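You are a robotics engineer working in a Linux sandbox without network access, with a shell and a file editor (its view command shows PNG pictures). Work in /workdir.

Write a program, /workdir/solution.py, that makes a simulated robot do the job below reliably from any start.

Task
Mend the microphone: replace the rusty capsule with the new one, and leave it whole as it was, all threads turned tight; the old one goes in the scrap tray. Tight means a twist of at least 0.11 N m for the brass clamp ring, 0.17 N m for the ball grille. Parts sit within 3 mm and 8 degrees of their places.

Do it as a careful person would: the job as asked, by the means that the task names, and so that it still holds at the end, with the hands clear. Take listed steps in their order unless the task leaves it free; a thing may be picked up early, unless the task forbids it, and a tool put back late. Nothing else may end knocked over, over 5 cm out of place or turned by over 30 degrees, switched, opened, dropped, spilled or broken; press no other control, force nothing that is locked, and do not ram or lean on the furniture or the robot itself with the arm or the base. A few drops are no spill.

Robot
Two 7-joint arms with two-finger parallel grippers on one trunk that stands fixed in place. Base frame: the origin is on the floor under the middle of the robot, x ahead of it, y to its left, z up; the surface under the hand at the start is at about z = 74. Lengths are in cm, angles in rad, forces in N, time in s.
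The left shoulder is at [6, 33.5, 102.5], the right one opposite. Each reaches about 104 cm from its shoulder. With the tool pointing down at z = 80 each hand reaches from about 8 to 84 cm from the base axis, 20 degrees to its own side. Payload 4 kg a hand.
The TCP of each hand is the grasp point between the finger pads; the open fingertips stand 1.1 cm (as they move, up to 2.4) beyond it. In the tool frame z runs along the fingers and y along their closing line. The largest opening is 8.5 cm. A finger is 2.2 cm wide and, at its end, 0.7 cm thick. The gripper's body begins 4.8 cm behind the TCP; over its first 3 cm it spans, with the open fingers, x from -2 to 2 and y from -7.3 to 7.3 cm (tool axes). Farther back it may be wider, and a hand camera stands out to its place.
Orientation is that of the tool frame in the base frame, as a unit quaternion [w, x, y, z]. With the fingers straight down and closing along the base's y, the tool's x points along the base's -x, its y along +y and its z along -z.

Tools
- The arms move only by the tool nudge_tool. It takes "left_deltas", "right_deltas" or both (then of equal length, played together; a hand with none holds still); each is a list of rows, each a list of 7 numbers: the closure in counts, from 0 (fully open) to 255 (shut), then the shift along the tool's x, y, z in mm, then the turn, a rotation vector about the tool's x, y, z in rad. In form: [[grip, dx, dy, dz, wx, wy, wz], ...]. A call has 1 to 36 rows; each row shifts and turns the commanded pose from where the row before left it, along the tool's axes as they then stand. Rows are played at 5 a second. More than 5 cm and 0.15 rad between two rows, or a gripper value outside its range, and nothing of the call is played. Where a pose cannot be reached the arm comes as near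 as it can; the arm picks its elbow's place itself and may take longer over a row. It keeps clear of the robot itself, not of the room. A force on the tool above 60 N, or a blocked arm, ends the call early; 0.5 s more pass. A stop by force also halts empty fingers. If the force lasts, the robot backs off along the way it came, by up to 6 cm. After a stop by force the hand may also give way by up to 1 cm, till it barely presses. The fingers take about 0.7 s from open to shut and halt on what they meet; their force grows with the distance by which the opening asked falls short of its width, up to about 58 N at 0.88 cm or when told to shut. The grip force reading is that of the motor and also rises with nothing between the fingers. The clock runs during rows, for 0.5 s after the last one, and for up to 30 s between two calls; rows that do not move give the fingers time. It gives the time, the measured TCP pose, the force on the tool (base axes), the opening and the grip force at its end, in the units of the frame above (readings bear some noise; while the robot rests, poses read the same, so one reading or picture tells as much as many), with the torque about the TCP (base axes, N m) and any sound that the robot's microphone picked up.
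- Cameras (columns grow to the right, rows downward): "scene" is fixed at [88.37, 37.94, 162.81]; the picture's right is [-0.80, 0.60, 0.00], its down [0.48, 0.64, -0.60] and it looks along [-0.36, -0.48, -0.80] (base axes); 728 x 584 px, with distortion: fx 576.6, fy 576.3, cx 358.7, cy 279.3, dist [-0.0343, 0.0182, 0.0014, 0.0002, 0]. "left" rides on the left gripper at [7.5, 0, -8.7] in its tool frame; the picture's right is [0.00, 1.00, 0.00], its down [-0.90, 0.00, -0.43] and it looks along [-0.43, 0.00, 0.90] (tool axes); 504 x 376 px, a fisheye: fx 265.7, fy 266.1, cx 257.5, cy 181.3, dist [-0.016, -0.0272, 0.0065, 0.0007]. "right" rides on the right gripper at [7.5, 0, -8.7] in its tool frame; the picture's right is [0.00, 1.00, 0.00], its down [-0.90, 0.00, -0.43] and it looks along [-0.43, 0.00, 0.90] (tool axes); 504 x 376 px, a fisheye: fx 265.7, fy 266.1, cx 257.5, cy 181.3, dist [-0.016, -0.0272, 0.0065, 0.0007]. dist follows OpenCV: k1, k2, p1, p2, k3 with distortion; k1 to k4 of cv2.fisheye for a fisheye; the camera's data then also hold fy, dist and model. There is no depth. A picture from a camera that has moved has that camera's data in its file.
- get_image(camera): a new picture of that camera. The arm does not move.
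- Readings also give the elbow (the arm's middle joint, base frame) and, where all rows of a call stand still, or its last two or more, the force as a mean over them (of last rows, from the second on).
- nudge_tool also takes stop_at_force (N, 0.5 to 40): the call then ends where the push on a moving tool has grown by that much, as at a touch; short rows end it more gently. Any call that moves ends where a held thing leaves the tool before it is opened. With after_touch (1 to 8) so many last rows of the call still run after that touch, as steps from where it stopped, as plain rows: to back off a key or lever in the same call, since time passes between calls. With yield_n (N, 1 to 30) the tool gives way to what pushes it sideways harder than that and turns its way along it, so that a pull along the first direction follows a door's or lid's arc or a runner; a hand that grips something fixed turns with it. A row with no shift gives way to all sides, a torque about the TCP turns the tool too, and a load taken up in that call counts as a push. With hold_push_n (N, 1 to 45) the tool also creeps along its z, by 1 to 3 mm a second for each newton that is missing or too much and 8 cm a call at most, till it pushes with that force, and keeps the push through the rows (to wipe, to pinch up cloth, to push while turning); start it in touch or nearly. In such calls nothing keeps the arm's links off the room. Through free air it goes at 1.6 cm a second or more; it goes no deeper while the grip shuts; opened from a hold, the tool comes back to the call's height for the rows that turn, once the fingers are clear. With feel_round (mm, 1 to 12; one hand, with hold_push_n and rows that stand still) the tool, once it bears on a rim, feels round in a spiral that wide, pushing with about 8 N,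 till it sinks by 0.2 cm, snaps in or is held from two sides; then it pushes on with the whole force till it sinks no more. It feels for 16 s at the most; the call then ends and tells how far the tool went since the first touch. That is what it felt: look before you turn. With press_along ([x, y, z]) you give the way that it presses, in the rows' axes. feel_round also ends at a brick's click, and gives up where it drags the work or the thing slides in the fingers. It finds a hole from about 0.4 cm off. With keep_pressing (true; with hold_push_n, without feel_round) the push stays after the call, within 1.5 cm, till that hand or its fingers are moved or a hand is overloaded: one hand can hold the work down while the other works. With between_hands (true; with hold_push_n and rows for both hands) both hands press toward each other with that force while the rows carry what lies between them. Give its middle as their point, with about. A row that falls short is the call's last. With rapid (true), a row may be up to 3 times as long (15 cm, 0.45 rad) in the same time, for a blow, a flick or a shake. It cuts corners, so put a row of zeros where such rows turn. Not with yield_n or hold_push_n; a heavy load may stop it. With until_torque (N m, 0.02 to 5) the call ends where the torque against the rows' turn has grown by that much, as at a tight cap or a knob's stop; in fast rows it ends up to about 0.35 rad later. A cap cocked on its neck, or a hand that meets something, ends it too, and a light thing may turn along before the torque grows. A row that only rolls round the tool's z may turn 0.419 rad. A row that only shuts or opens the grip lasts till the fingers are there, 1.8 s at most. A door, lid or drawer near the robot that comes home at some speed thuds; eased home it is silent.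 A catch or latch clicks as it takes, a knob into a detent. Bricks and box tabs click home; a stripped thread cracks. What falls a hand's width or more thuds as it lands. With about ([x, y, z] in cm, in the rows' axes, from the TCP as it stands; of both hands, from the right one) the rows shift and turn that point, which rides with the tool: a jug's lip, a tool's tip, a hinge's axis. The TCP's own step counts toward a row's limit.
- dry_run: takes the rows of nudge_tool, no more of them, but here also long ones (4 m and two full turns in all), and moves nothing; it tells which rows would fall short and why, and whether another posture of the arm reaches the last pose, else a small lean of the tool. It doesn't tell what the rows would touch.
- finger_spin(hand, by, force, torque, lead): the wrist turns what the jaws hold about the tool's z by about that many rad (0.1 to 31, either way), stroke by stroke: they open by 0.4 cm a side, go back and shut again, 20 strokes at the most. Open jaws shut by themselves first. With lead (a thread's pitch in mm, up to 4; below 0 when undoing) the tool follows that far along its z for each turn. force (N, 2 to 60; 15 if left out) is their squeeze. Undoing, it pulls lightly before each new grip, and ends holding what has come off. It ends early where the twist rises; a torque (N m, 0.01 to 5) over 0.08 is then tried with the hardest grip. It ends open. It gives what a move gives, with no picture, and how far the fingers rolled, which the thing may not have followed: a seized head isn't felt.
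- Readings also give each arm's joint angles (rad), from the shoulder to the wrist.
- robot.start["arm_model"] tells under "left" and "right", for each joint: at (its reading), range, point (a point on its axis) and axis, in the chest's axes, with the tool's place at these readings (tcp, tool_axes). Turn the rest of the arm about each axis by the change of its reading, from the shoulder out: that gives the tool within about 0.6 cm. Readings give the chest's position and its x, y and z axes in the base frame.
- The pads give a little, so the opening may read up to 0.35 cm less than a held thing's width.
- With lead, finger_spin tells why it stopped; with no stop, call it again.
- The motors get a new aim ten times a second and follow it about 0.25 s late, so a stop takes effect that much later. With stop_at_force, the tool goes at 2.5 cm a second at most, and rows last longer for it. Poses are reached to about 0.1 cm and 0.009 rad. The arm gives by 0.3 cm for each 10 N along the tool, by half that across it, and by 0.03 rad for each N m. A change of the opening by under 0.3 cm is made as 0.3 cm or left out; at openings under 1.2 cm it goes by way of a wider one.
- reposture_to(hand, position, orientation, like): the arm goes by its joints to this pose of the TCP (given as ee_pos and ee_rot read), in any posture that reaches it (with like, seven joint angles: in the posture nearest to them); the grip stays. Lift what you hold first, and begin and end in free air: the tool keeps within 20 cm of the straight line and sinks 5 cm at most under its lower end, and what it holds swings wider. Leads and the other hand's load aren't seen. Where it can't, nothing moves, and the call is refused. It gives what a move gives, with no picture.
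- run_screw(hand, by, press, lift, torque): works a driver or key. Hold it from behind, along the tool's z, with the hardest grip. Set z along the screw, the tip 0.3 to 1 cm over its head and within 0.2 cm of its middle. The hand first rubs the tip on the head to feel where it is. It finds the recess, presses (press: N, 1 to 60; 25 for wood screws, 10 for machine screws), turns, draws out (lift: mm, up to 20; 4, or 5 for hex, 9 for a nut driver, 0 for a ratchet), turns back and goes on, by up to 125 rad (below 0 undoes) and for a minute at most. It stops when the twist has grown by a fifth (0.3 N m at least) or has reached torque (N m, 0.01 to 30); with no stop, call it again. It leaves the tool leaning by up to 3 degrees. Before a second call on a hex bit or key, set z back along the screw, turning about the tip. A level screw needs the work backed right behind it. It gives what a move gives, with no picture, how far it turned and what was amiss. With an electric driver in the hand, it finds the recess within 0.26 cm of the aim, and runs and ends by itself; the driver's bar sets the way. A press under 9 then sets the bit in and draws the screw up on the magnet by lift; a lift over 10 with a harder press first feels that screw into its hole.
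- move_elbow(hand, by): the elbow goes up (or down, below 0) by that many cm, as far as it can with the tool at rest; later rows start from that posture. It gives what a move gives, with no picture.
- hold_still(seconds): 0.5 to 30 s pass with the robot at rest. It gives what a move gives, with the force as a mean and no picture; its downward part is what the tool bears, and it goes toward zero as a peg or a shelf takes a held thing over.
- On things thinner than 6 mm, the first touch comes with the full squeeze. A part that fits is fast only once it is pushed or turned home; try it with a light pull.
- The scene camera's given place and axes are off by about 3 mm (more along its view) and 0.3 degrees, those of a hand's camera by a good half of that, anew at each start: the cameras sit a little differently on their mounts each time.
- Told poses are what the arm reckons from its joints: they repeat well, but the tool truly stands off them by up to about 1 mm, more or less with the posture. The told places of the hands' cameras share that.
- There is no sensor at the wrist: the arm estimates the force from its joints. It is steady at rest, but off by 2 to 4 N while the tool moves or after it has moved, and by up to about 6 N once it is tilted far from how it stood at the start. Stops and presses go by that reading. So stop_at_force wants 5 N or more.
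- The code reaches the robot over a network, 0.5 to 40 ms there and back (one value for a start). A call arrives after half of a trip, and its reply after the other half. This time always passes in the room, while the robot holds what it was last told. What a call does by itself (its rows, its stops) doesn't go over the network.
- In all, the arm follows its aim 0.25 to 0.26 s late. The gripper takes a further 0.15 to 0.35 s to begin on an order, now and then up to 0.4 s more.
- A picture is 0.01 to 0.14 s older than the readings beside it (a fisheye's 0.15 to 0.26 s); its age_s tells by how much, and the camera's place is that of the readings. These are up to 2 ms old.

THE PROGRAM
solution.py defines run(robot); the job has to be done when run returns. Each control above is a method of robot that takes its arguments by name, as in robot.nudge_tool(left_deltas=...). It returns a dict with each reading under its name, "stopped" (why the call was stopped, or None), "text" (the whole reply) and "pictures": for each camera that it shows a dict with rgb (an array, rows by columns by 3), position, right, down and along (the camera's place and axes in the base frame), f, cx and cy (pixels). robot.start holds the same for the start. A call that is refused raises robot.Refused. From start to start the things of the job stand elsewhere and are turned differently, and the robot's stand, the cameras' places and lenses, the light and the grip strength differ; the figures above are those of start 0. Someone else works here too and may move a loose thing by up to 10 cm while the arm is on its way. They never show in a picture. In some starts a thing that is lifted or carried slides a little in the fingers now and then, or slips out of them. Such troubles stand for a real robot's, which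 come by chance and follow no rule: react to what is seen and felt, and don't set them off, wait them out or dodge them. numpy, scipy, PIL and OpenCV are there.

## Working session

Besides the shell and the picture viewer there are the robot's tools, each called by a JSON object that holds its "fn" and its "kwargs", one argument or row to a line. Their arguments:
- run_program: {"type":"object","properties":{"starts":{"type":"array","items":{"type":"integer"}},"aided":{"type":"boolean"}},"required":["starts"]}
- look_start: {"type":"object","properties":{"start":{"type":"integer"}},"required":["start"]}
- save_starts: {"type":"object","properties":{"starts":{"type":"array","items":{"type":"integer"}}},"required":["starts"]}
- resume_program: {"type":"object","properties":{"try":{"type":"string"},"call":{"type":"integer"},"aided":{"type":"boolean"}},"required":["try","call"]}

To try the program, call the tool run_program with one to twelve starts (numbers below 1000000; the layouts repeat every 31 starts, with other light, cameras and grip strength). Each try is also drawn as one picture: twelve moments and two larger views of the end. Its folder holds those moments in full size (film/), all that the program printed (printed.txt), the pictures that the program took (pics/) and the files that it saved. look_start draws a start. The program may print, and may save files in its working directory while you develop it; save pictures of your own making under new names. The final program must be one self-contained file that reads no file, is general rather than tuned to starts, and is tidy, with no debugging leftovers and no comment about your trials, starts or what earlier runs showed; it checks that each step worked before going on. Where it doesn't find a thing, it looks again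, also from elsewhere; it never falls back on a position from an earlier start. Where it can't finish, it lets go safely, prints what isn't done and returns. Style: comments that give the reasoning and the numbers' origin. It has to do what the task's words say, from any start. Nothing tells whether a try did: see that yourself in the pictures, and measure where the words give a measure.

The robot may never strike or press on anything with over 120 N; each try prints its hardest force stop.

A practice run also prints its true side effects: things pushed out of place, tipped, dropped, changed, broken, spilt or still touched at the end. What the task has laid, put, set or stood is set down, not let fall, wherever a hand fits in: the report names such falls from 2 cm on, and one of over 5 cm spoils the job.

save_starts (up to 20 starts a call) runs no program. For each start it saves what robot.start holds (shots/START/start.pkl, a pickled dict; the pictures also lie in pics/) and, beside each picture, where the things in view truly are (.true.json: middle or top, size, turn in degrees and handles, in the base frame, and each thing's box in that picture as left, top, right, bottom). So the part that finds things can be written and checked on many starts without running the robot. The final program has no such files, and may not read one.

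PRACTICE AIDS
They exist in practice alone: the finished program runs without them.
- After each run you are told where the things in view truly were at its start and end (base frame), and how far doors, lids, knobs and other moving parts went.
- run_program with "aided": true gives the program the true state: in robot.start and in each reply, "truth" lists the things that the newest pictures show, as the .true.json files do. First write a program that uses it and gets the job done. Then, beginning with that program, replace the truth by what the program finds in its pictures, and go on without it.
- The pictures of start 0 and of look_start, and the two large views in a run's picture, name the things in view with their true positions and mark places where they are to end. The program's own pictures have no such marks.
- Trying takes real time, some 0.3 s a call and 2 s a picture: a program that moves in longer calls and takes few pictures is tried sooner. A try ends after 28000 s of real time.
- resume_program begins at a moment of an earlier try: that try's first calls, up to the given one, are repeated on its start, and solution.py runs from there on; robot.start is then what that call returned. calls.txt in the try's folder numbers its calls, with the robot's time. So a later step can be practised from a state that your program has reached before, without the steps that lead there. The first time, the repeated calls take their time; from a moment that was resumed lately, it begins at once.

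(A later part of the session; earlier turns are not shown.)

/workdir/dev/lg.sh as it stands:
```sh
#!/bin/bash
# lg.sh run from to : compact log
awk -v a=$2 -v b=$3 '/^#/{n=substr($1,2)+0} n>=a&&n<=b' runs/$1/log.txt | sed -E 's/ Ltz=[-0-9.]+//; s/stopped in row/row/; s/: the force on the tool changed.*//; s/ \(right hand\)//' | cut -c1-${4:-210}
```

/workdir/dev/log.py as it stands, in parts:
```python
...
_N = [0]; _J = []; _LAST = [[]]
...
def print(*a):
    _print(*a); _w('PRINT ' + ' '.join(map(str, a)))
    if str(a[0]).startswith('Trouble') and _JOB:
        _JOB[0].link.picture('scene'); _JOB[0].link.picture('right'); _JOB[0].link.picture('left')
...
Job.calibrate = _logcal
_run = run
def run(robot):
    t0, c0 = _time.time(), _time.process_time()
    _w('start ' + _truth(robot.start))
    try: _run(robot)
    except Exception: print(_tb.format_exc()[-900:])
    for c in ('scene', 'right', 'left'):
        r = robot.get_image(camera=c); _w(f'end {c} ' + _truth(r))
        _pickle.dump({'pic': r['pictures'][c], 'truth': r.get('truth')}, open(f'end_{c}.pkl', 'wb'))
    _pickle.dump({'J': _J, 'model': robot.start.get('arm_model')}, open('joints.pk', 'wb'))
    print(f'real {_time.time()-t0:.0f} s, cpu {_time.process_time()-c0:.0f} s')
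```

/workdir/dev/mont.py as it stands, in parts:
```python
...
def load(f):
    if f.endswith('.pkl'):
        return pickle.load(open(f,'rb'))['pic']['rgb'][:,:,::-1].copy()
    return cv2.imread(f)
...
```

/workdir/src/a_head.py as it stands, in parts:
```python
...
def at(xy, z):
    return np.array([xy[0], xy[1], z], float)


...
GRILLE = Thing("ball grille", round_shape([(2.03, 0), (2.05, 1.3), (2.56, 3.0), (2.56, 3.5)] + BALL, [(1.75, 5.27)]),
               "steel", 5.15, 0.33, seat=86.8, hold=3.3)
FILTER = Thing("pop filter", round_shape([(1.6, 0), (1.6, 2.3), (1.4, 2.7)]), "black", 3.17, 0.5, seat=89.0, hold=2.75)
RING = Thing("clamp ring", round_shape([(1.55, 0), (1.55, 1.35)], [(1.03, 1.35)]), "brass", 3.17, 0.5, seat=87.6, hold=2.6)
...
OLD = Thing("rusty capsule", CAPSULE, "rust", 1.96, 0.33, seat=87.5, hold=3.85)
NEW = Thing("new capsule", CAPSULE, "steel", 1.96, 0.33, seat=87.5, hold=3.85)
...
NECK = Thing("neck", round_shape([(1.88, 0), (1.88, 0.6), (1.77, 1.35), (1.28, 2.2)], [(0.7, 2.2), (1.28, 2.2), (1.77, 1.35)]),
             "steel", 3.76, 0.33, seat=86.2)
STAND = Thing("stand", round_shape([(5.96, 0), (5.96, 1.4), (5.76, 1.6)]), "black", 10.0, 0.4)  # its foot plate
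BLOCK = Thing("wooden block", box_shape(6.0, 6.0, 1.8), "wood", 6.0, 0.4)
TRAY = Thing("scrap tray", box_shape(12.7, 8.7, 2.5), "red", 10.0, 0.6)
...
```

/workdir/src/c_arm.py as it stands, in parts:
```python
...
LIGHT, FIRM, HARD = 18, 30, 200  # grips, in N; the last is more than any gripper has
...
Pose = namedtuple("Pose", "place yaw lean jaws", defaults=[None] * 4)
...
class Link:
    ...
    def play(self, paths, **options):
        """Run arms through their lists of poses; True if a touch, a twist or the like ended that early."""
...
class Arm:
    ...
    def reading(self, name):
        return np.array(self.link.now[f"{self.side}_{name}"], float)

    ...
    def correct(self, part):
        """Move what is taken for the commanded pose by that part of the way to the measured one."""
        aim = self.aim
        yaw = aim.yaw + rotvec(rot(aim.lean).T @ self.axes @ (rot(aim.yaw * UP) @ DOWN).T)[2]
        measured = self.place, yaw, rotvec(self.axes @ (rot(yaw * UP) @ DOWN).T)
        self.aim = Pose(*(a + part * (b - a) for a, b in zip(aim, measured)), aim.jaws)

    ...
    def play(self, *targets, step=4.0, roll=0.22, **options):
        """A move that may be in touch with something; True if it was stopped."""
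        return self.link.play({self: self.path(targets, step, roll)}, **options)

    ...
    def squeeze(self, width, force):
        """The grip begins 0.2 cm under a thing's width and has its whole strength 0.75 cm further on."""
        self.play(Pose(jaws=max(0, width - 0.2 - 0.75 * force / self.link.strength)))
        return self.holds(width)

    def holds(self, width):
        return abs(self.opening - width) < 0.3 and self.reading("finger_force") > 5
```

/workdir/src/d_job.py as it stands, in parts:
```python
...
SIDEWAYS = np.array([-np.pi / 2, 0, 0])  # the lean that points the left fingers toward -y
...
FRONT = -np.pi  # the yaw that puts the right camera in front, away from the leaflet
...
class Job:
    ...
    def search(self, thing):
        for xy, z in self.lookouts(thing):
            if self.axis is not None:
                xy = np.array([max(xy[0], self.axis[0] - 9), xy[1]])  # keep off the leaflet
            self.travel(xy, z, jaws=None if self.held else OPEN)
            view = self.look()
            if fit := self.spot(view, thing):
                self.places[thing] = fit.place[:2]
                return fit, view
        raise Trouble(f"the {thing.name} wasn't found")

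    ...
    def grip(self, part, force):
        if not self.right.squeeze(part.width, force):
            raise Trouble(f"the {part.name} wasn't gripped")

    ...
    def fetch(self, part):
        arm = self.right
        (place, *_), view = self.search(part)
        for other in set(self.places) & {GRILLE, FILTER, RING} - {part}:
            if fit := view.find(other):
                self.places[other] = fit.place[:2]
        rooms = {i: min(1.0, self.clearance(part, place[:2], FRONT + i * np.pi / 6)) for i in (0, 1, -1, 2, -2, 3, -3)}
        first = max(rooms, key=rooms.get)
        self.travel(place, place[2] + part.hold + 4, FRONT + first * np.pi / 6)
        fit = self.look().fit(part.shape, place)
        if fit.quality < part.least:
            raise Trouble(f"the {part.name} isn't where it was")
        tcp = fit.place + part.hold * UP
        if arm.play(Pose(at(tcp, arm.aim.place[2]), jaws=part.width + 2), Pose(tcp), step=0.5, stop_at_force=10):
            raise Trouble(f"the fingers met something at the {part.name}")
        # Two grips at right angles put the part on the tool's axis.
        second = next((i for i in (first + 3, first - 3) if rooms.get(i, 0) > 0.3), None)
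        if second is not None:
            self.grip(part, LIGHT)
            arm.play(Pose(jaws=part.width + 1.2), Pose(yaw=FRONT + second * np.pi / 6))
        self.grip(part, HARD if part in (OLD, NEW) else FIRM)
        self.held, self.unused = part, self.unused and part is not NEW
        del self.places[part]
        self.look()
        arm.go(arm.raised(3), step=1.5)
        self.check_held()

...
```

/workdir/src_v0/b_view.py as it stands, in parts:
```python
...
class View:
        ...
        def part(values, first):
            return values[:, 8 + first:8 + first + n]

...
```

View /workdir/v/a.png

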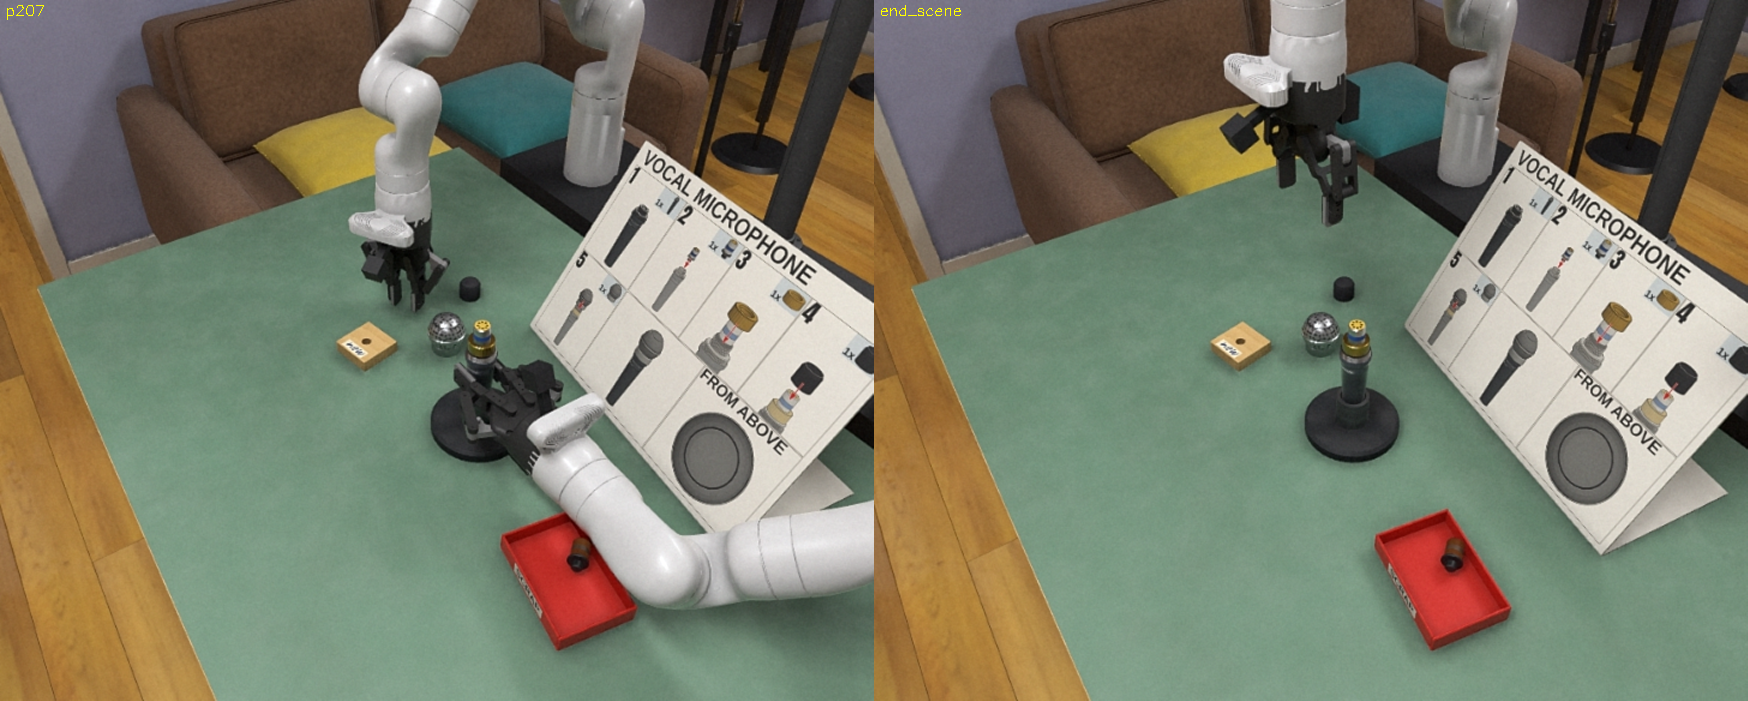

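```bash
cd /workdir && python3 - <<'E'
import json,glob,os
import numpy as np
for s in sorted(map(int,os.listdir('shots'))):
    d={}
    for f in glob.glob(f'shots/{s}/pics/*.true.json'):
        t=json.load(open(f))
        t=t if isinstance(t,list) else t.get('things',t)
        d.update({x['name']:x for x in t if 'centre' in x})
    L=d.get('microphone leaflet');H=d.get('service stand') or d.get('ball grille');B=d.get('capsule block');T=d.get('scrap tray')
    h=np.array(H['centre'][:2])
    print(s,'H',h,'L',L and ((np.array(L['centre'][:2])-h).round(1).tolist(),L['yaw'],L['size']),'B',B and (np.array(B['centre'][:2])-h).round(1),'T',T and (np.array(T['centre'][:2])-h).round(1))
E
cat runs/023_start43/calls.txt | sed -n 150,160p; grep calibrated runs/023_start43/log.txt; dev/lg.sh 023_start43 90 104 250
```

```text
0 H [59. -4.] L ([-25.1, -8.4], 89.0, [42.0, 19.3, 26.5]) B None T [-1.7 25.6]
1 H [64.  1.] L ([-26.0, -2.3], 93.0, [42.0, 19.3, 26.5]) B None T None
2 H [64.  1.] L ([-21.2, -1.8], 101.0, [42.0, 19.3, 26.5]) B None T None
3 H [59. -9.] L ([-20.7, 4.1], 85.0, [42.0, 19.3, 26.5]) B [  3.2 -19.2] T [ 2.9 25.6]
4 H [59. -4.] L ([-22.8, -8.0], 80.0, [42.0, 19.3, 26.5]) B None T [ 5.3 21.6]
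5 H [59. -9.] L ([-22.1, -1.4], 97.0, [42.0, 19.3, 26.5]) B None T None
6 H [59. -9.] L ([-22.5, 3.9], 79.0, [42.0, 19.3, 26.5]) B [  2.8 -15.3] T [ 3.1 20.8]
7 H [59. -9.] L ([-20.0, -2.8], 90.0, [42.0, 19.3, 26.5]) B [  0.9 -13.9] T [ 0.7 23.5]
8 H [59. -4.] L ([-22.4, 2.5], 103.0, [42.0, 19.3, 26.5]) B [  2.  -13.2] T [ 4.2 21.1]
9 H [ 69. -14.] L ([-19.4, 5.0], 92.0, [42.0, 19.3, 26.5]) B [  1.9 -16.6] T None
10 H [59. -4.] L ([-22.4, -0.8], 80.0, [42.0, 19.3, 26.5]) B [  3.  -15.1] T [ 1.  21.4]
11 H [59. -4.] L ([-22.4, 2.1], 82.0, [42.0, 19.3, 26.5]) B None T [-0.6 24.9]
12 H [59.  6.] L ([-24.0, 10.9], 83.0, [42.0, 19.3, 26.5]) B [  4.9 -19.8] T [ 5. 23.]
13 H [ 64. -14.] L ([-19.8, 9.6], 83.0, [42.0, 19.3, 26.5]) B [ -2.8 -19. ] T [ 0.4 17.5]
14 H [59.  6.] L ([-20.5, 5.8], 81.0, [42.0, 19.3, 26.5]) B None T None
15 H [ 59. -14.] L ([-21.5, 6.3], 95.0, [42.0, 19.3, 26.5]) B None T [ 3.3 20.5]
16 H [59. -4.] L ([-26.4, -1.9], 90.0, [42.0, 19.3, 26.5]) B [  1.  -20.6] T [-6.3 15.8]
17 H [59. -4.] L ([-22.1, 5.4], 98.0, [42.0, 19.3, 26.5]) B [  4.8 -11.8] T None
18 H [59.  6.] L ([-21.7, 11.2], 86.0, [42.0, 19.3, 26.5]) B [ -1.9 -16.9] T None
19 H [69. -9.] L ([-22.8, -1.0], 82.0, [42.0, 19.3, 26.5]) B None T None
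20 H [ 69. -14.] L ([-23.4, -2.5], 94.0, [42.0, 19.3, 26.5]) B None T [-5.4 16.3]
21 H [64.  6.] L ([-23.4, 3.0], 81.0, [42.0, 19.3, 26.5]) B [ -1.7 -16.7] T [ 0.4 23.5]
22 H [64.  1.] L ([-25.2, 7.4], 93.0, [42.0, 19.3, 26.5]) B None T None
23 H [ 64. -14.] L ([-23.7, -6.2], 92.0, [42.0, 19.3, 26.5]) B None T None
24 H [69. -9.] L ([-20.4, -12.1], 87.0, [42.0, 19.3, 26.5]) B [  4.3 -17. ] T None
25 H [59.  6.] L ([-26.0, -13.0], 89.0, [42.0, 19.3, 26.5]) B [  4.6 -12.3] T [-6.8 19.6]
26 H [59.  1.] L ([-21.2, 9.2], 97.0, [42.0, 19.3, 26.5]) B [  1.1 -17.8] T [ 4.6 16.9]
27 H [59. -9.] L ([-18.4, 2.2], 90.0, [42.0, 19.3, 26.5]) B [ -1.5 -19.4] T [ 0.9 16.9]
28 H [64. -4.] L ([-20.1, 1.1], 94.0, [42.0, 19.3, 26.5]) B None T [ 4.6 16.6]
29 H [64. -4.] L ([-23.0, 13.3], 94.0, [42.0, 19.3, 26.5]) B None T [ 1.7 18.4]
30 H [59. -9.] L ([-25.0, 2.5], 83.0, [42.0, 19.3, 26.5]) B [  4.  -18.5] T None
150 288.0 s nudge_tool
151 289.3 s nudge_tool
152 295.2 s nudge_tool
153 297.0 s nudge_tool
154 301.5 s nudge_tool
155 302.7 s nudge_tool
156 303.9 s nudge_tool
157 306.8 s nudge_tool
158 306.8 s get_image
159 308.9 s nudge_tool
160 308.9 s get_image
     calibrated axis [59.02  5.99] camera [ 7.68  0.13 -9.14]
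     calibrated axis [59.09  6.02] camera [ 7.65  0.09 -9.2 ]
#90 t=200.9 (10) mount:capsule/steady/calibrate/travel R p=[58.94,6.13,94.53] j7=-0.62 f=[-0.7,-0.2,0.8] tz=0.13 w=8.53 ff=0.0 Lz=115.08 Lfz=-0.9
#91 PIC right mount:capsule/steady/calibrate 
     find stand [59.16  5.9  74.  ] q=0.82
     fit calibrate [59.16  5.9  74.  ] -> [59.14  5.91 73.88] q=0.81
     fit see_head [58.94  6.06 86.2 ] -> [59.06  6.06 86.2 ] q=0.67
     fit see_head [59.14  5.91 86.2 ] -> [59.12  5.99 86.2 ] q=0.75
     calibrated axis [59.09  6.02] camera [ 7.65  0.09 -9.2 ]
#92 t=204.3 (7) mount:capsule/steady L p=[58.95,18.02,96.03] j7=2.11 f=[-2.7,1.1,-2.5] tz=0.45 w=8.53 ff=0.1
#93 PIC right mount:capsule/steady 
     find stand [59.13  5.97 74.  ] q=0.80
#94 t=205.8 (4) mount:capsule/steady L p=[58.98,10.98,83.32] j7=2.27 f=[-2.9,0.6,-1.1] tz=0.43 w=8.53 ff=0.2
#95 PIC right mount:capsule/steady 
     find stand [59.12  5.98 74.  ] q=0.81
#96 t=208.3 (7) mount:capsule/steady L p=[59.04,6.07,83.33] j7=2.29 f=[-4.0,0.4,-2.0] tz=0.49 w=3.8 ff=0.1
#97 t=209.5 (4) mount:capsule/steady L p=[59.03,6.07,83.34] j7=2.29 f=[-4.1,0.6,-1.8] tz=0.51 w=3.16 ff=48.8
#98 PIC right mount:capsule/steady 
     fit see_head [59.09  6.02 86.2 ] -> [59.14  6.06 86.2 ] q=0.70
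#99 t=211.7 (8) mount:capsule/fetch:capsule/search/travel R p=[63.76,-13.99,95.5] j7=-0.29 f=[-0.1,0.4,-1.4] tz=0.15 w=8.53 ff=0.0 Lz=83.34 Lfz=-1.2
#100 PIC right mount:capsule/fetch:capsule/search 
     find wooden block [ 63.91 -13.63  74.  ] q=0.75
     find pop filter [ 54.1  -18.68  74.  ] q=1.00
     find ball grille [54.19 -8.03 74.  ] q=0.56
     find clamp ring [ 63.2  -24.46  74.  ] q=0.98
#101 t=214.2 (7) mount:capsule/fetch:capsule/travel R p=[64.01,-13.61,82.79] j7=-0.29 f=[-1.2,0.8,0.6] tz=0.0 w=8.53 ff=0.1 Lz=83.34 Lfz=-1.7
#102 PIC right mount:capsule/fetch:capsule 
     fit fetch [ 63.91 -13.63  74.9 ] -> [ 63.99 -13.72  74.9 ] q=0.49
#103 t=216.9 (11) mount:capsule/fetch:capsule R p=[64.0,-13.75,78.68] j7=-0.29 f=[0.7,0.7,1.3] tz=0.22 w=4.0 ff=0.0 Lz=83.34 Lfz=-1.4
#104 t=218.0 (5) mount:capsule/fetch:capsule/grip:capsule R p=[64.0,-13.75,78.67] j7=-0.29 f=[0.7,1.0,1.2] tz=0.21 w=1.93 ff=26.4 Lz=83.34 Lfz=-1.6 TRUTH N[63.9,-13.7,76.7]y102t0
```

```bash
cd /workdir && python3 - <<'E'
import re
p='src/c_arm.py'; s=open(p).read()
s=s.replace('''        self.play(Pose(jaws=max(0, width - 0.2 - 0.75 * force / self.link.strength)))
        return self.holds(width)

    def holds(self, width):
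        return abs(self.opening - width) < 0.3 and self.reading("finger_force") > 5
''','''        self.play(Pose(jaws=max(0, width - 0.2 - 0.75 * force / self.link.strength)))
        return self.holds(width)

    def holds(self, width):
        """Empty jaws read under 0.3 N. Foam gives by up to 0.7 cm in a light grip, and pushes back with 2 to 5 N."""
        force = self.reading("finger_force")
        return force > 1 and -(0.3 if force > 8 else 0.75) < self.opening - width < 0.3
''')
open(p,'w').write(s)
p='src/d_job.py'; s=open(p).read()
s=s.replace('''        if second is not None:
            self.grip(part, LIGHT)
            arm.play(Pose(jaws=part.width + 1.2), Pose(yaw=FRONT + second * np.pi / 6))
        self.grip(part, HARD if part in (OLD, NEW) else FIRM)''','''        if second is not None:
            self.grip(part, LIGHT)
            arm.play(Pose(jaws=part.width + 1.2), Pose(yaw=FRONT + second * np.pi / 6))
        self.grip(part, HARD if part in (OLD, NEW) else LIGHT if part is FILTER else FIRM)''')
s=s.replace("max(xy[0], self.axis[0] - 9)","max(xy[0], self.axis[0] - 16)")
open(p,'w').write(s)
p='dev/log.py'; s=open(p).read()
s=s.replace("_run = run\n",'''_THINGS = dict(GRILLE=GRILLE, FILTER=FILTER, RING=RING, OLD=OLD, NEW=NEW, NECK=NECK, STAND=STAND, BLOCK=BLOCK, TRAY=TRAY)
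_NAME = {v: k for k, v in _THINGS.items()}
def _lit(v):
    if isinstance(v, Thing): return _NAME[v]
    if isinstance(v, Pose): return 'Pose(' + ','.join(map(_lit, v)) + ')'
    if isinstance(v, np.ndarray): return f'np.array({v.round(5).tolist()})'
    if isinstance(v, dict): return '{' + ','.join(f'{_lit(k)}:{_lit(x)}' for k, x in v.items()) + '}'
    if isinstance(v, (list, tuple)): return '[' + ','.join(map(_lit, v)) + ']'
    if isinstance(v, (np.floating, float)): return repr(float(v))
    if isinstance(v, np.bool_): return repr(bool(v))
    return repr(v)
_attempt = Job.attempt; _STEP = [0]; _RESUME = {}
def _logattempt(self, step, *a):
    _STEP[0] += 1
    if _RESUME:
        if _STEP[0] < _RESUME['step']: return True
        if _STEP[0] == _RESUME['step']:
            self.__dict__.update(_RESUME['job']); self.link.strength = _RESUME['strength']; _N[0] = _RESUME['call']
            self.left.aim, self.right.aim = _RESUME['aims']
            if _RESUME.get('sync'): self.left.correct(1.0); self.right.correct(1.0)
            if 'experiment' in globals(): experiment(self); raise SystemExit
    job = {k: v for k, v in self.__dict__.items() if k not in ('link', 'left', 'right')}
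    with open('states.txt', 'a') as f:
        f.write('_RESUME = ' + _lit(dict(call=_N[0], step=_STEP[0], job=job, strength=self.link.strength, aims=[self.left.aim, self.right.aim])) + '\\n')
    return _attempt(self, step, *a)
Job.attempt = _logattempt
_run = run
''')
s=s.replace("    except Exception: print(","    except SystemExit: pass\n    except Exception: print(")
open(p,'w').write(s)
E
cat > dev/r43.py <<'E'
_ax = np.array([59.14, 6.06])
_RESUME = dict(call=156, step=8, sync=True, strength=48.8,
  aims=[Pose(np.array([59.04,6.07,83.34]), np.pi/2, SIDEWAYS, 0), Pose(np.array([59.13,5.94,90.15]), -np.pi+1.19, np.zeros(3), 4.37)],
  job=dict(axis=_ax, camera=np.array([7.65,0.09,-9.2]), stack=[NECK,NEW,RING], unused=False, hold_z=83.34, left_offset=np.array([-0.08,0.03]),
    places={STAND:np.array([59.09,6.02]), FILTER:np.array([54.1,-18.68]), GRILLE:np.array([54.19,-8.03]), BLOCK:np.array([63.91,-13.63]), TRAY:np.array([64.,29.]), OLD:np.array([64.,29.])},
    way_in=[Pose(at(_ax+(0,20),110),np.pi/2,SIDEWAYS/2), Pose(at(_ax+(0,12),96),np.pi/2,SIDEWAYS), Pose(at(_ax+(0,5),83.3),np.pi/2,SIDEWAYS)]))
E
./mk.sh dev/log.py && timeout 600 python3 dev/fake.py 12 2>&1 | tail -5; ./mk.sh dev/log.py dev/r43.py
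```

```text
ball grille: 5.3 rad, 0.00 N m
ball grille: 11.0 rad, 0.00 N m
ball grille: 13.3 rad, 0.40 N m
The microphone is mended.
ok 137 calls 44 pictures 360 s
```

{"fn": "resume_program", "kwargs": {
  "try": "023_start43",
  "call": 156,
  "aided": true
}}

```text
start 43: the program ran to its end; ended at 421 s after 58 calls; force stops 0; side effects: none; picture: runs/024_start43/film.png
truly, at the start (base frame, cm): new capsule middle [63.9, -13.8, 76.7], turned 101.0 degrees; ball grille middle [59.0, 6.0, 89.7], turned 90.0 degrees; scrap tray top [64.0, 29.0, 74.4], turned 79.0 degrees; microphone leaflet middle [35.0, 16.9, 87.3], turned 83.0 degrees; microphone handle middle [59.0, 6.0, 82.0], turned 90.0 degrees; service stand middle [59.0, 6.0, 76.8], turned 90.0 degrees; capsule block middle [63.9, -13.8, 74.9], turned 101.0 degrees; scrap tray middle [64.0, 29.0, 75.2], turned 79.0 degrees
truly, at the end (base frame, cm): ball grille middle [59.0, 6.0, 89.7], turned -1.0 degrees; rusty capsule middle [61.5, 28.1, 75.5], turned 128.0 degrees; scrap tray top [64.0, 29.1, 74.4], turned 79.0 degrees; microphone handle middle [58.9, 6.0, 82.0], turned 80.0 degrees; service stand middle [59.0, 6.0, 76.8], turned 90.0 degrees; capsule block middle [63.9, -13.8, 74.9], turned 101.0 degrees; microphone leaflet middle [35.0, 16.9, 87.3], turned 83.0 degrees; scrap tray middle [64.0, 29.1, 75.2], turned 79.0 degrees
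ball grille: 5.2 rad, -0.02 N m
ball grille: 10.6 rad, 0.05 N m
ball grille: 11.3 rad, 0.04 N m
ball grille: 16.0 rad, 0.56 N m
The microphone is mended.
real 757 s, cpu 2 s
```

```bash
cd /workdir; dev/lg.sh 024_start43 156 230 300
```

```text
#157 t=306.8 (13) mount:filter/fetch:filter/search/travel R p=[54.1,-18.73,95.52] j7=-0.17 f=[-0.2,-1.6,-1.3] tz=0.05 w=8.53 ff=0.1 Lz=83.35 Lfz=-1.3 TRUTH N[59.1,6.1,89.3]y102t0 H[59.0,6.0,82.0]y90t0
#158 PIC right mount:filter/fetch:filter/search F[54.1,-18.8,75.4]y83t0 R[59.1,6.1,88.3]y-149t0
     find pop filter [ 54.02 -18.86  74.  ] q=1.00
     find ball grille [54.21 -8.28 74.  ] q=0.50
#159 t=309.0 (11) mount:filter/fetch:filter/travel R p=[54.03,-18.89,80.82] j7=0.33 f=[0.1,0.1,1.9] tz=-0.02 w=8.53 ff=0.0 Lz=83.35 Lfz=-1.2
#160 PIC right mount:filter/fetch:filter 
     fit fetch [ 54.02 -18.86  74.  ] -> [ 54.21 -18.77  74.  ] q=0.99
#161 t=311.6 (12) mount:filter/fetch:filter R p=[54.24,-18.77,76.74] j7=0.33 f=[-0.8,1.3,0.8] tz=0.0 w=5.24 ff=0.2 Lz=83.35 Lfz=-1.4 TRUTH N[59.1,6.1,89.3]y102t1 H[59.0,6.0,82.0]y90t1
#162 t=313.5 (11) mount:filter/fetch:filter/grip:filter R p=[54.25,-18.77,76.78] j7=0.33 f=[-0.7,1.4,0.7] tz=-0.02 w=2.81 ff=3.3 Lz=83.35 Lfz=-1.3 STOP row 1: the held thing left the tool; the commanded pose is now the measured one TRUTH F[54.1,-18.8,75.4]y84t0
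#163 t=316.2 (12) mount:filter/fetch:filter R p=[54.19,-18.76,76.71] j7=-0.90 f=[-0.8,-0.1,-0.4] tz=0.12 w=4.36 ff=0.0 Lz=83.35 Lfz=-1.4 TRUTH N[59.1,6.1,89.3]y102t0 H[59.0,6.0,82.0]y90t0
#164 t=317.4 (5) mount:filter/fetch:filter/grip:filter R p=[54.21,-18.75,76.81] j7=-0.90 f=[-0.4,-0.8,-0.3] tz=0.05 w=2.52 ff=4.9 Lz=83.35 Lfz=-1.3 TRUTH F[54.2,-18.8,75.4]y84t0 N[59.1,6.1,89.3]y102t1 H[59.0,6.0,82.0]y90t1
#165 PIC right mount:filter/fetch:filter 
#166 t=318.4 (6) mount:filter/fetch:filter R p=[54.22,-18.8,79.84] j7=-0.92 f=[0.8,0.2,-0.2] tz=0.03 w=2.52 ff=4.4 Lz=83.35 Lfz=-1.4 TRUTH F[54.2,-18.8,78.4]y84t0 N[59.1,6.1,89.3]y102t0 H[59.0,6.0,82.0]y90t0
#167 t=321.3 (18) mount:filter/lower_on:filter/travel R p=[59.25,6.02,95.73] j7=-1.52 f=[0.0,0.1,1.6] tz=0.1 w=2.52 ff=4.6 Lz=83.35 Lfz=-1.4 TRUTH F[59.2,6.0,94.3]y84t0
#168 PIC right mount:filter/lower_on:filter 
     fit lower_on [59.25  6.   92.98] -> [59.34  5.89 92.98] q=0.41
#169 t=322.2 (6) mount:filter/lower_on:filter R p=[59.12,6.08,94.42] j7=-1.51 f=[0.4,-0.4,1.0] tz=0.06 w=2.52 ff=4.4 Lz=83.35 Lfz=-1.6 TRUTH F[59.1,6.1,93.0]y84t0
#170 PIC left mount:filter/lower_on:filter 
#171 t=323.9 (11) mount:filter/lower_on:filter R p=[59.13,6.02,93.71] j7=-1.49 f=[0.7,-1.3,0.4] tz=0.14 w=3.04 ff=23.9 Lz=83.35 Lfz=-2.0 STOP row 6
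#172 PIC left mount:filter/lower_on:filter 
#173 t=339.9 (112) mount:filter/lower_on:filter/feel_round R p=[58.93,6.24,91.62] j7=-1.48 f=[0.3,0.2,1.8] tz=0.03 w=3.16 ff=30.4 Lz=83.35 Lfz=-2.0 STOP row 2: it sank and bears again, or is held from two sides; the commanded pose is now the measured one {the right tool went since the first touch: [
#174 PIC left mount:filter/lower_on:filter 
#175 t=341.2 (8) mount:filter R p=[58.93,6.24,91.62] j7=-1.48 f=[-0.5,0.1,1.5] tz=0.02 w=5.24 ff=0.0 Lz=83.34 Lfz=-1.6
#176 t=343.7 (13) mount:grille/fetch:grille/search/travel R p=[54.14,-8.24,95.55] j7=-0.30 f=[0.8,0.7,0.9] tz=0.07 w=8.53 ff=0.1 Lz=83.34 Lfz=-1.3
#177 PIC right mount:grille/fetch:grille/search 
     find ball grille [54.27 -8.24 74.  ] q=0.52
#178 t=345.5 (9) mount:grille/fetch:grille/travel R p=[54.28,-8.26,81.33] j7=-0.24 f=[-1.3,0.8,1.6] tz=-0.04 w=8.53 ff=0.0 Lz=83.34 Lfz=-1.9 TRUTH N[59.0,6.1,89.3]y103t1
#179 PIC right mount:grille/fetch:grille 
     fit fetch [54.27 -8.24 74.  ] -> [54.25 -8.24 74.  ] q=0.43
#180 t=348.5 (17) mount:grille/fetch:grille R p=[54.18,-8.29,77.2] j7=-0.23 f=[0.4,0.3,1.0] tz=0.21 w=7.12 ff=0.1 Lz=83.34 Lfz=-1.6 TRUTH H[59.0,6.0,82.0]y90t1
#181 t=350.0 (9) mount:grille/fetch:grille/grip:grille R p=[54.17,-8.29,77.22] j7=-0.23 f=[0.3,0.2,1.4] tz=0.21 w=5.24 ff=36.6 Lz=83.34 Lfz=-1.6
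#182 t=352.7 (15) mount:grille/fetch:grille R p=[54.28,-8.28,77.21] j7=1.02 f=[-0.8,1.1,0.0] tz=0.09 w=6.4 ff=0.1 Lz=83.34 Lfz=-1.8
#183 t=354.5 (9) mount:grille/fetch:grille/grip:grille R p=[54.27,-8.28,77.22] j7=1.01 f=[-1.1,0.6,0.3] tz=0.09 w=5.24 ff=48.6 Lz=83.34 Lfz=-1.9 TRUTH G[54.3,-8.3,76.9]y100t0
#184 PIC right mount:grille/fetch:grille 
#185 t=355.5 (8) mount:grille/fetch:grille R p=[54.2,-8.29,80.25] j7=1.01 f=[1.8,-0.9,0.3] tz=0.05 w=5.24 ff=48.5 Lz=83.34 Lfz=-1.6 TRUTH G[54.2,-8.3,79.9]y100t0
#186 t=359.8 (27) mount:grille/screw_on:grille/lower_on:grille/travel R p=[59.16,6.07,96.24] j7=2.39 f=[0.3,-0.1,-1.5] tz=0.16 w=5.24 ff=47.9 Lz=83.34 Lfz=-2.1 TRUTH G[59.2,6.1,95.9]y-170t0
#187 PIC right mount:grille/screw_on:grille/lower_on:grille 
     fit lower_on [59.17  6.06 92.94] -> [59.25  6.1  92.94] q=0.47
#188 t=360.6 (5) mount:grille/screw_on:grille/lower_on:grille R p=[59.17,6.07,95.55] j7=2.38 f=[0.4,0.4,-0.4] tz=0.08 w=5.24 ff=48.3 Lz=83.34 Lfz=-1.8 TRUTH G[59.2,6.1,95.2]y-170t0
#189 PIC left mount:grille/screw_on:grille/lower_on:grille 
#190 t=365.4 (37) mount:grille/screw_on:grille/lower_on:grille R p=[59.06,6.11,90.31] j7=2.35 f=[0.0,1.7,0.0] tz=0.23 w=5.24 ff=47.5 Lz=83.34 Lfz=-2.9 STOP row 21
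#191 PIC left mount:grille/screw_on:grille/lower_on:grille 
#192 t=373.3 (58) mount:grille/screw_on:grille R p=[59.15,6.04,90.24] j7=-2.46 f=[-0.3,-1.1,1.2] tz=0.0 w=5.24 ff=47.8 Lz=83.35 Lfz=-1.7 TRUTH G[59.1,6.1,89.9]y-109t1
#193 t=374.4 (6) mount:grille/screw_on:grille R p=[59.25,6.01,90.23] j7=-2.45 f=[0.6,0.5,2.2] tz=-0.05 w=6.4 ff=0.0 Lz=83.34 Lfz=-2.2 TRUTH F[59.1,6.1,90.4]y86t0 N[59.1,6.1,89.3]y102t0 R[59.1,6.1,88.3]y-150t0 G[59.1,6.1,89.9]y-109t0 H[59.0,6.1,82.0]y90t0
PRINT ball grille: 5.2 rad, -0.02 N m
#194 t=379.9 (30) mount:grille/screw_on:grille R p=[59.3,5.93,90.21] j7=2.51 f=[0.8,0.4,0.8] tz=0.05 w=6.4 ff=0.1 Lz=83.34 Lfz=-2.3 TRUTH F[59.2,6.1,90.4]y86t1 N[59.1,6.1,89.3]y102t1 R[59.1,6.1,88.3]y-150t1 G[59.1,6.1,89.9]y-109t1 H[59.0,6.1,82.0]y90t1
#195 t=381.8 (14) mount:grille/screw_on:grille/grip:grille R p=[59.18,6.09,90.24] j7=2.50 f=[0.7,-0.7,3.0] tz=0.0 w=5.2 ff=29.8 Lz=83.34 Lfz=-2.3 TRUTH F[59.1,6.1,90.4]y86t0 N[59.1,6.1,89.3]y102t0 R[59.1,6.1,88.3]y-150t0 G[59.1,6.1,89.9]y-109t0 H[59.0,6.0,82.0]y90t0
#196 t=387.6 (48) mount:grille/screw_on:grille R p=[59.14,6.12,90.14] j7=-2.51 f=[-1.5,0.7,2.9] tz=0.2 w=5.2 ff=29.0 Lz=83.34 Lfz=-1.8 TRUTH F[59.2,6.1,90.4]y86t1 N[59.1,6.1,89.3]y102t1 R[59.1,6.1,88.3]y-150t1 G[59.1,6.1,89.8]y-57t1 H[59.0,6.1,82.0]y90t1
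#197 t=388.8 (8) mount:grille/screw_on:grille R p=[59.17,6.05,90.08] j7=-2.51 f=[-0.4,0.5,0.1] tz=0.16 w=6.36 ff=0.0 Lz=83.34 Lfz=-1.4 TRUTH F[59.1,6.1,90.4]y86t1
PRINT ball grille: 10.6 rad, 0.05 N m
#198 t=394.4 (35) mount:grille/screw_on:grille R p=[59.25,6.05,90.05] j7=2.52 f=[0.0,-1.4,-0.9] tz=0.03 w=6.36 ff=0.1 Lz=83.34 Lfz=-1.7
#199 t=395.7 (10) mount:grille/screw_on:grille/grip:grille R p=[59.23,6.09,90.13] j7=2.52 f=[0.3,-0.7,-1.3] tz=0.0 w=5.16 ff=27.7 Lz=83.34 Lfz=-1.4 TRUTH F[59.1,6.1,90.4]y90t1 G[59.1,6.1,89.8]y-56t1
#200 t=397.6 (15) mount:grille/screw_on:grille R p=[59.2,6.04,90.12] j7=1.96 f=[1.6,-0.5,1.0] tz=-0.03 w=5.16 ff=28.0 Lz=83.34 Lfz=-1.9 STOP row 5: the torque grew by the amount asked; the commanded pose is now the measured one TRUTH F[59.1,6.1,90.4]y90t0 N[59.0,6.1,89.3]y102t0 R[59.0,6.1,88.3]y-150
#201 t=398.7 (10) mount:grille/screw_on:grille R p=[59.17,6.05,90.12] j7=1.85 f=[0.0,-0.6,-0.9] tz=0.11 w=5.16 ff=28.2 Lz=83.34 Lfz=-1.3 TRUTH G[59.1,6.1,89.8]y-96t0
#202 t=399.8 (8) mount:grille/screw_on:grille R p=[59.16,6.05,90.12] j7=1.85 f=[-1.1,-1.0,-0.9] tz=0.07 w=6.33 ff=0.0 Lz=83.34 Lfz=-1.8 TRUTH F[59.1,6.1,90.4]y90t1 N[59.1,6.1,89.3]y102t1 R[59.1,6.1,88.3]y-150t1 G[59.1,6.1,89.8]y-96t1 H[59.0,6.1,82.0]y90t1
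PRINT ball grille: 11.3 rad, 0.04 N m
#203 t=401.1 (9) mount:grille/screw_on:grille/grip:grille R p=[59.16,6.06,90.15] j7=1.85 f=[-1.0,-0.9,-0.5] tz=0.08 w=5.16 ff=30.6 Lz=83.34 Lfz=-1.7
#204 t=406.4 (47) mount:grille/screw_on:grille R p=[59.04,6.13,90.09] j7=-2.54 f=[-1.7,0.8,-0.2] tz=0.77 w=5.12 ff=30.3 Lz=83.34 Lfz=-2.0 TRUTH F[59.0,6.1,90.4]y79t1 N[59.0,6.1,89.3]y92t1 R[59.0,6.1,88.3]y-161t1 G[59.0,6.1,89.7]y-2t1 H[59.0,6.1,82.0]y79t1
#205 t=407.5 (9) mount:grille/screw_on:grille R p=[59.13,5.99,90.02] j7=-2.56 f=[1.3,-2.4,-1.6] tz=0.25 w=6.4 ff=0.0 Lz=83.34 Lfz=-2.0 TRUTH F[59.0,6.2,90.4]y80t1 N[59.0,6.2,89.3]y92t1 R[59.0,6.1,88.3]y-160t1 G[59.0,6.2,89.7]y-1t1 H[59.0,6.1,82.0]y80t1
PRINT ball grille: 16.0 rad, 0.56 N m
#206 t=408.8 (6) leave/recover R p=[59.13,5.99,90.03] j7=-2.56 f=[1.3,-2.6,-1.7] tz=0.25 w=8.4 ff=0.0 Lz=83.34 Lfz=-1.9
#207 t=410.1 (9) leave/recover/travel R p=[59.15,6.09,95.55] j7=-2.60 f=[0.5,-0.1,1.7] tz=0.1 w=8.4 ff=0.0 Lz=83.34 Lfz=-1.8 TRUTH R[59.0,6.2,88.3]y-160t1
#208 t=410.9 (4) leave/release/press_handle L p=[58.98,6.07,83.34] j7=2.29 f=[-2.9,-0.8,-1.8] tz=0.22 w=3.12 ff=48.5
#209 t=412.4 (6) leave/release L p=[59.02,6.16,83.33] j7=2.29 f=[-2.1,1.0,-2.1] tz=0.26 w=8.53 ff=0.1 TRUTH F[58.9,6.0,90.4]y80t0 N[58.9,6.0,89.3]y92t0 R[59.0,6.0,88.3]y-160t0 G[59.0,6.0,89.7]y-1t0 H[58.9,6.0,82.0]y80t0
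#210 t=416.5 (13) leave/release L p=[44.99,42.08,115.04] j7=1.62 f=[-1.9,-0.6,-1.2] tz=0.04 w=8.53 ff=0.0
#211 t=420.9 (13) leave/travel R p=[59.12,-3.93,103.04] j7=-0.38 f=[-0.4,1.1,0.3] tz=0.24 w=8.4 ff=0.1 Lz=115.04 Lfz=-2.1
PRINT The microphone is mended.
end scene O[61.5,28.1,75.5]y128t95
end right 
end left 
PRINT real 757 s, cpu 2 s
```

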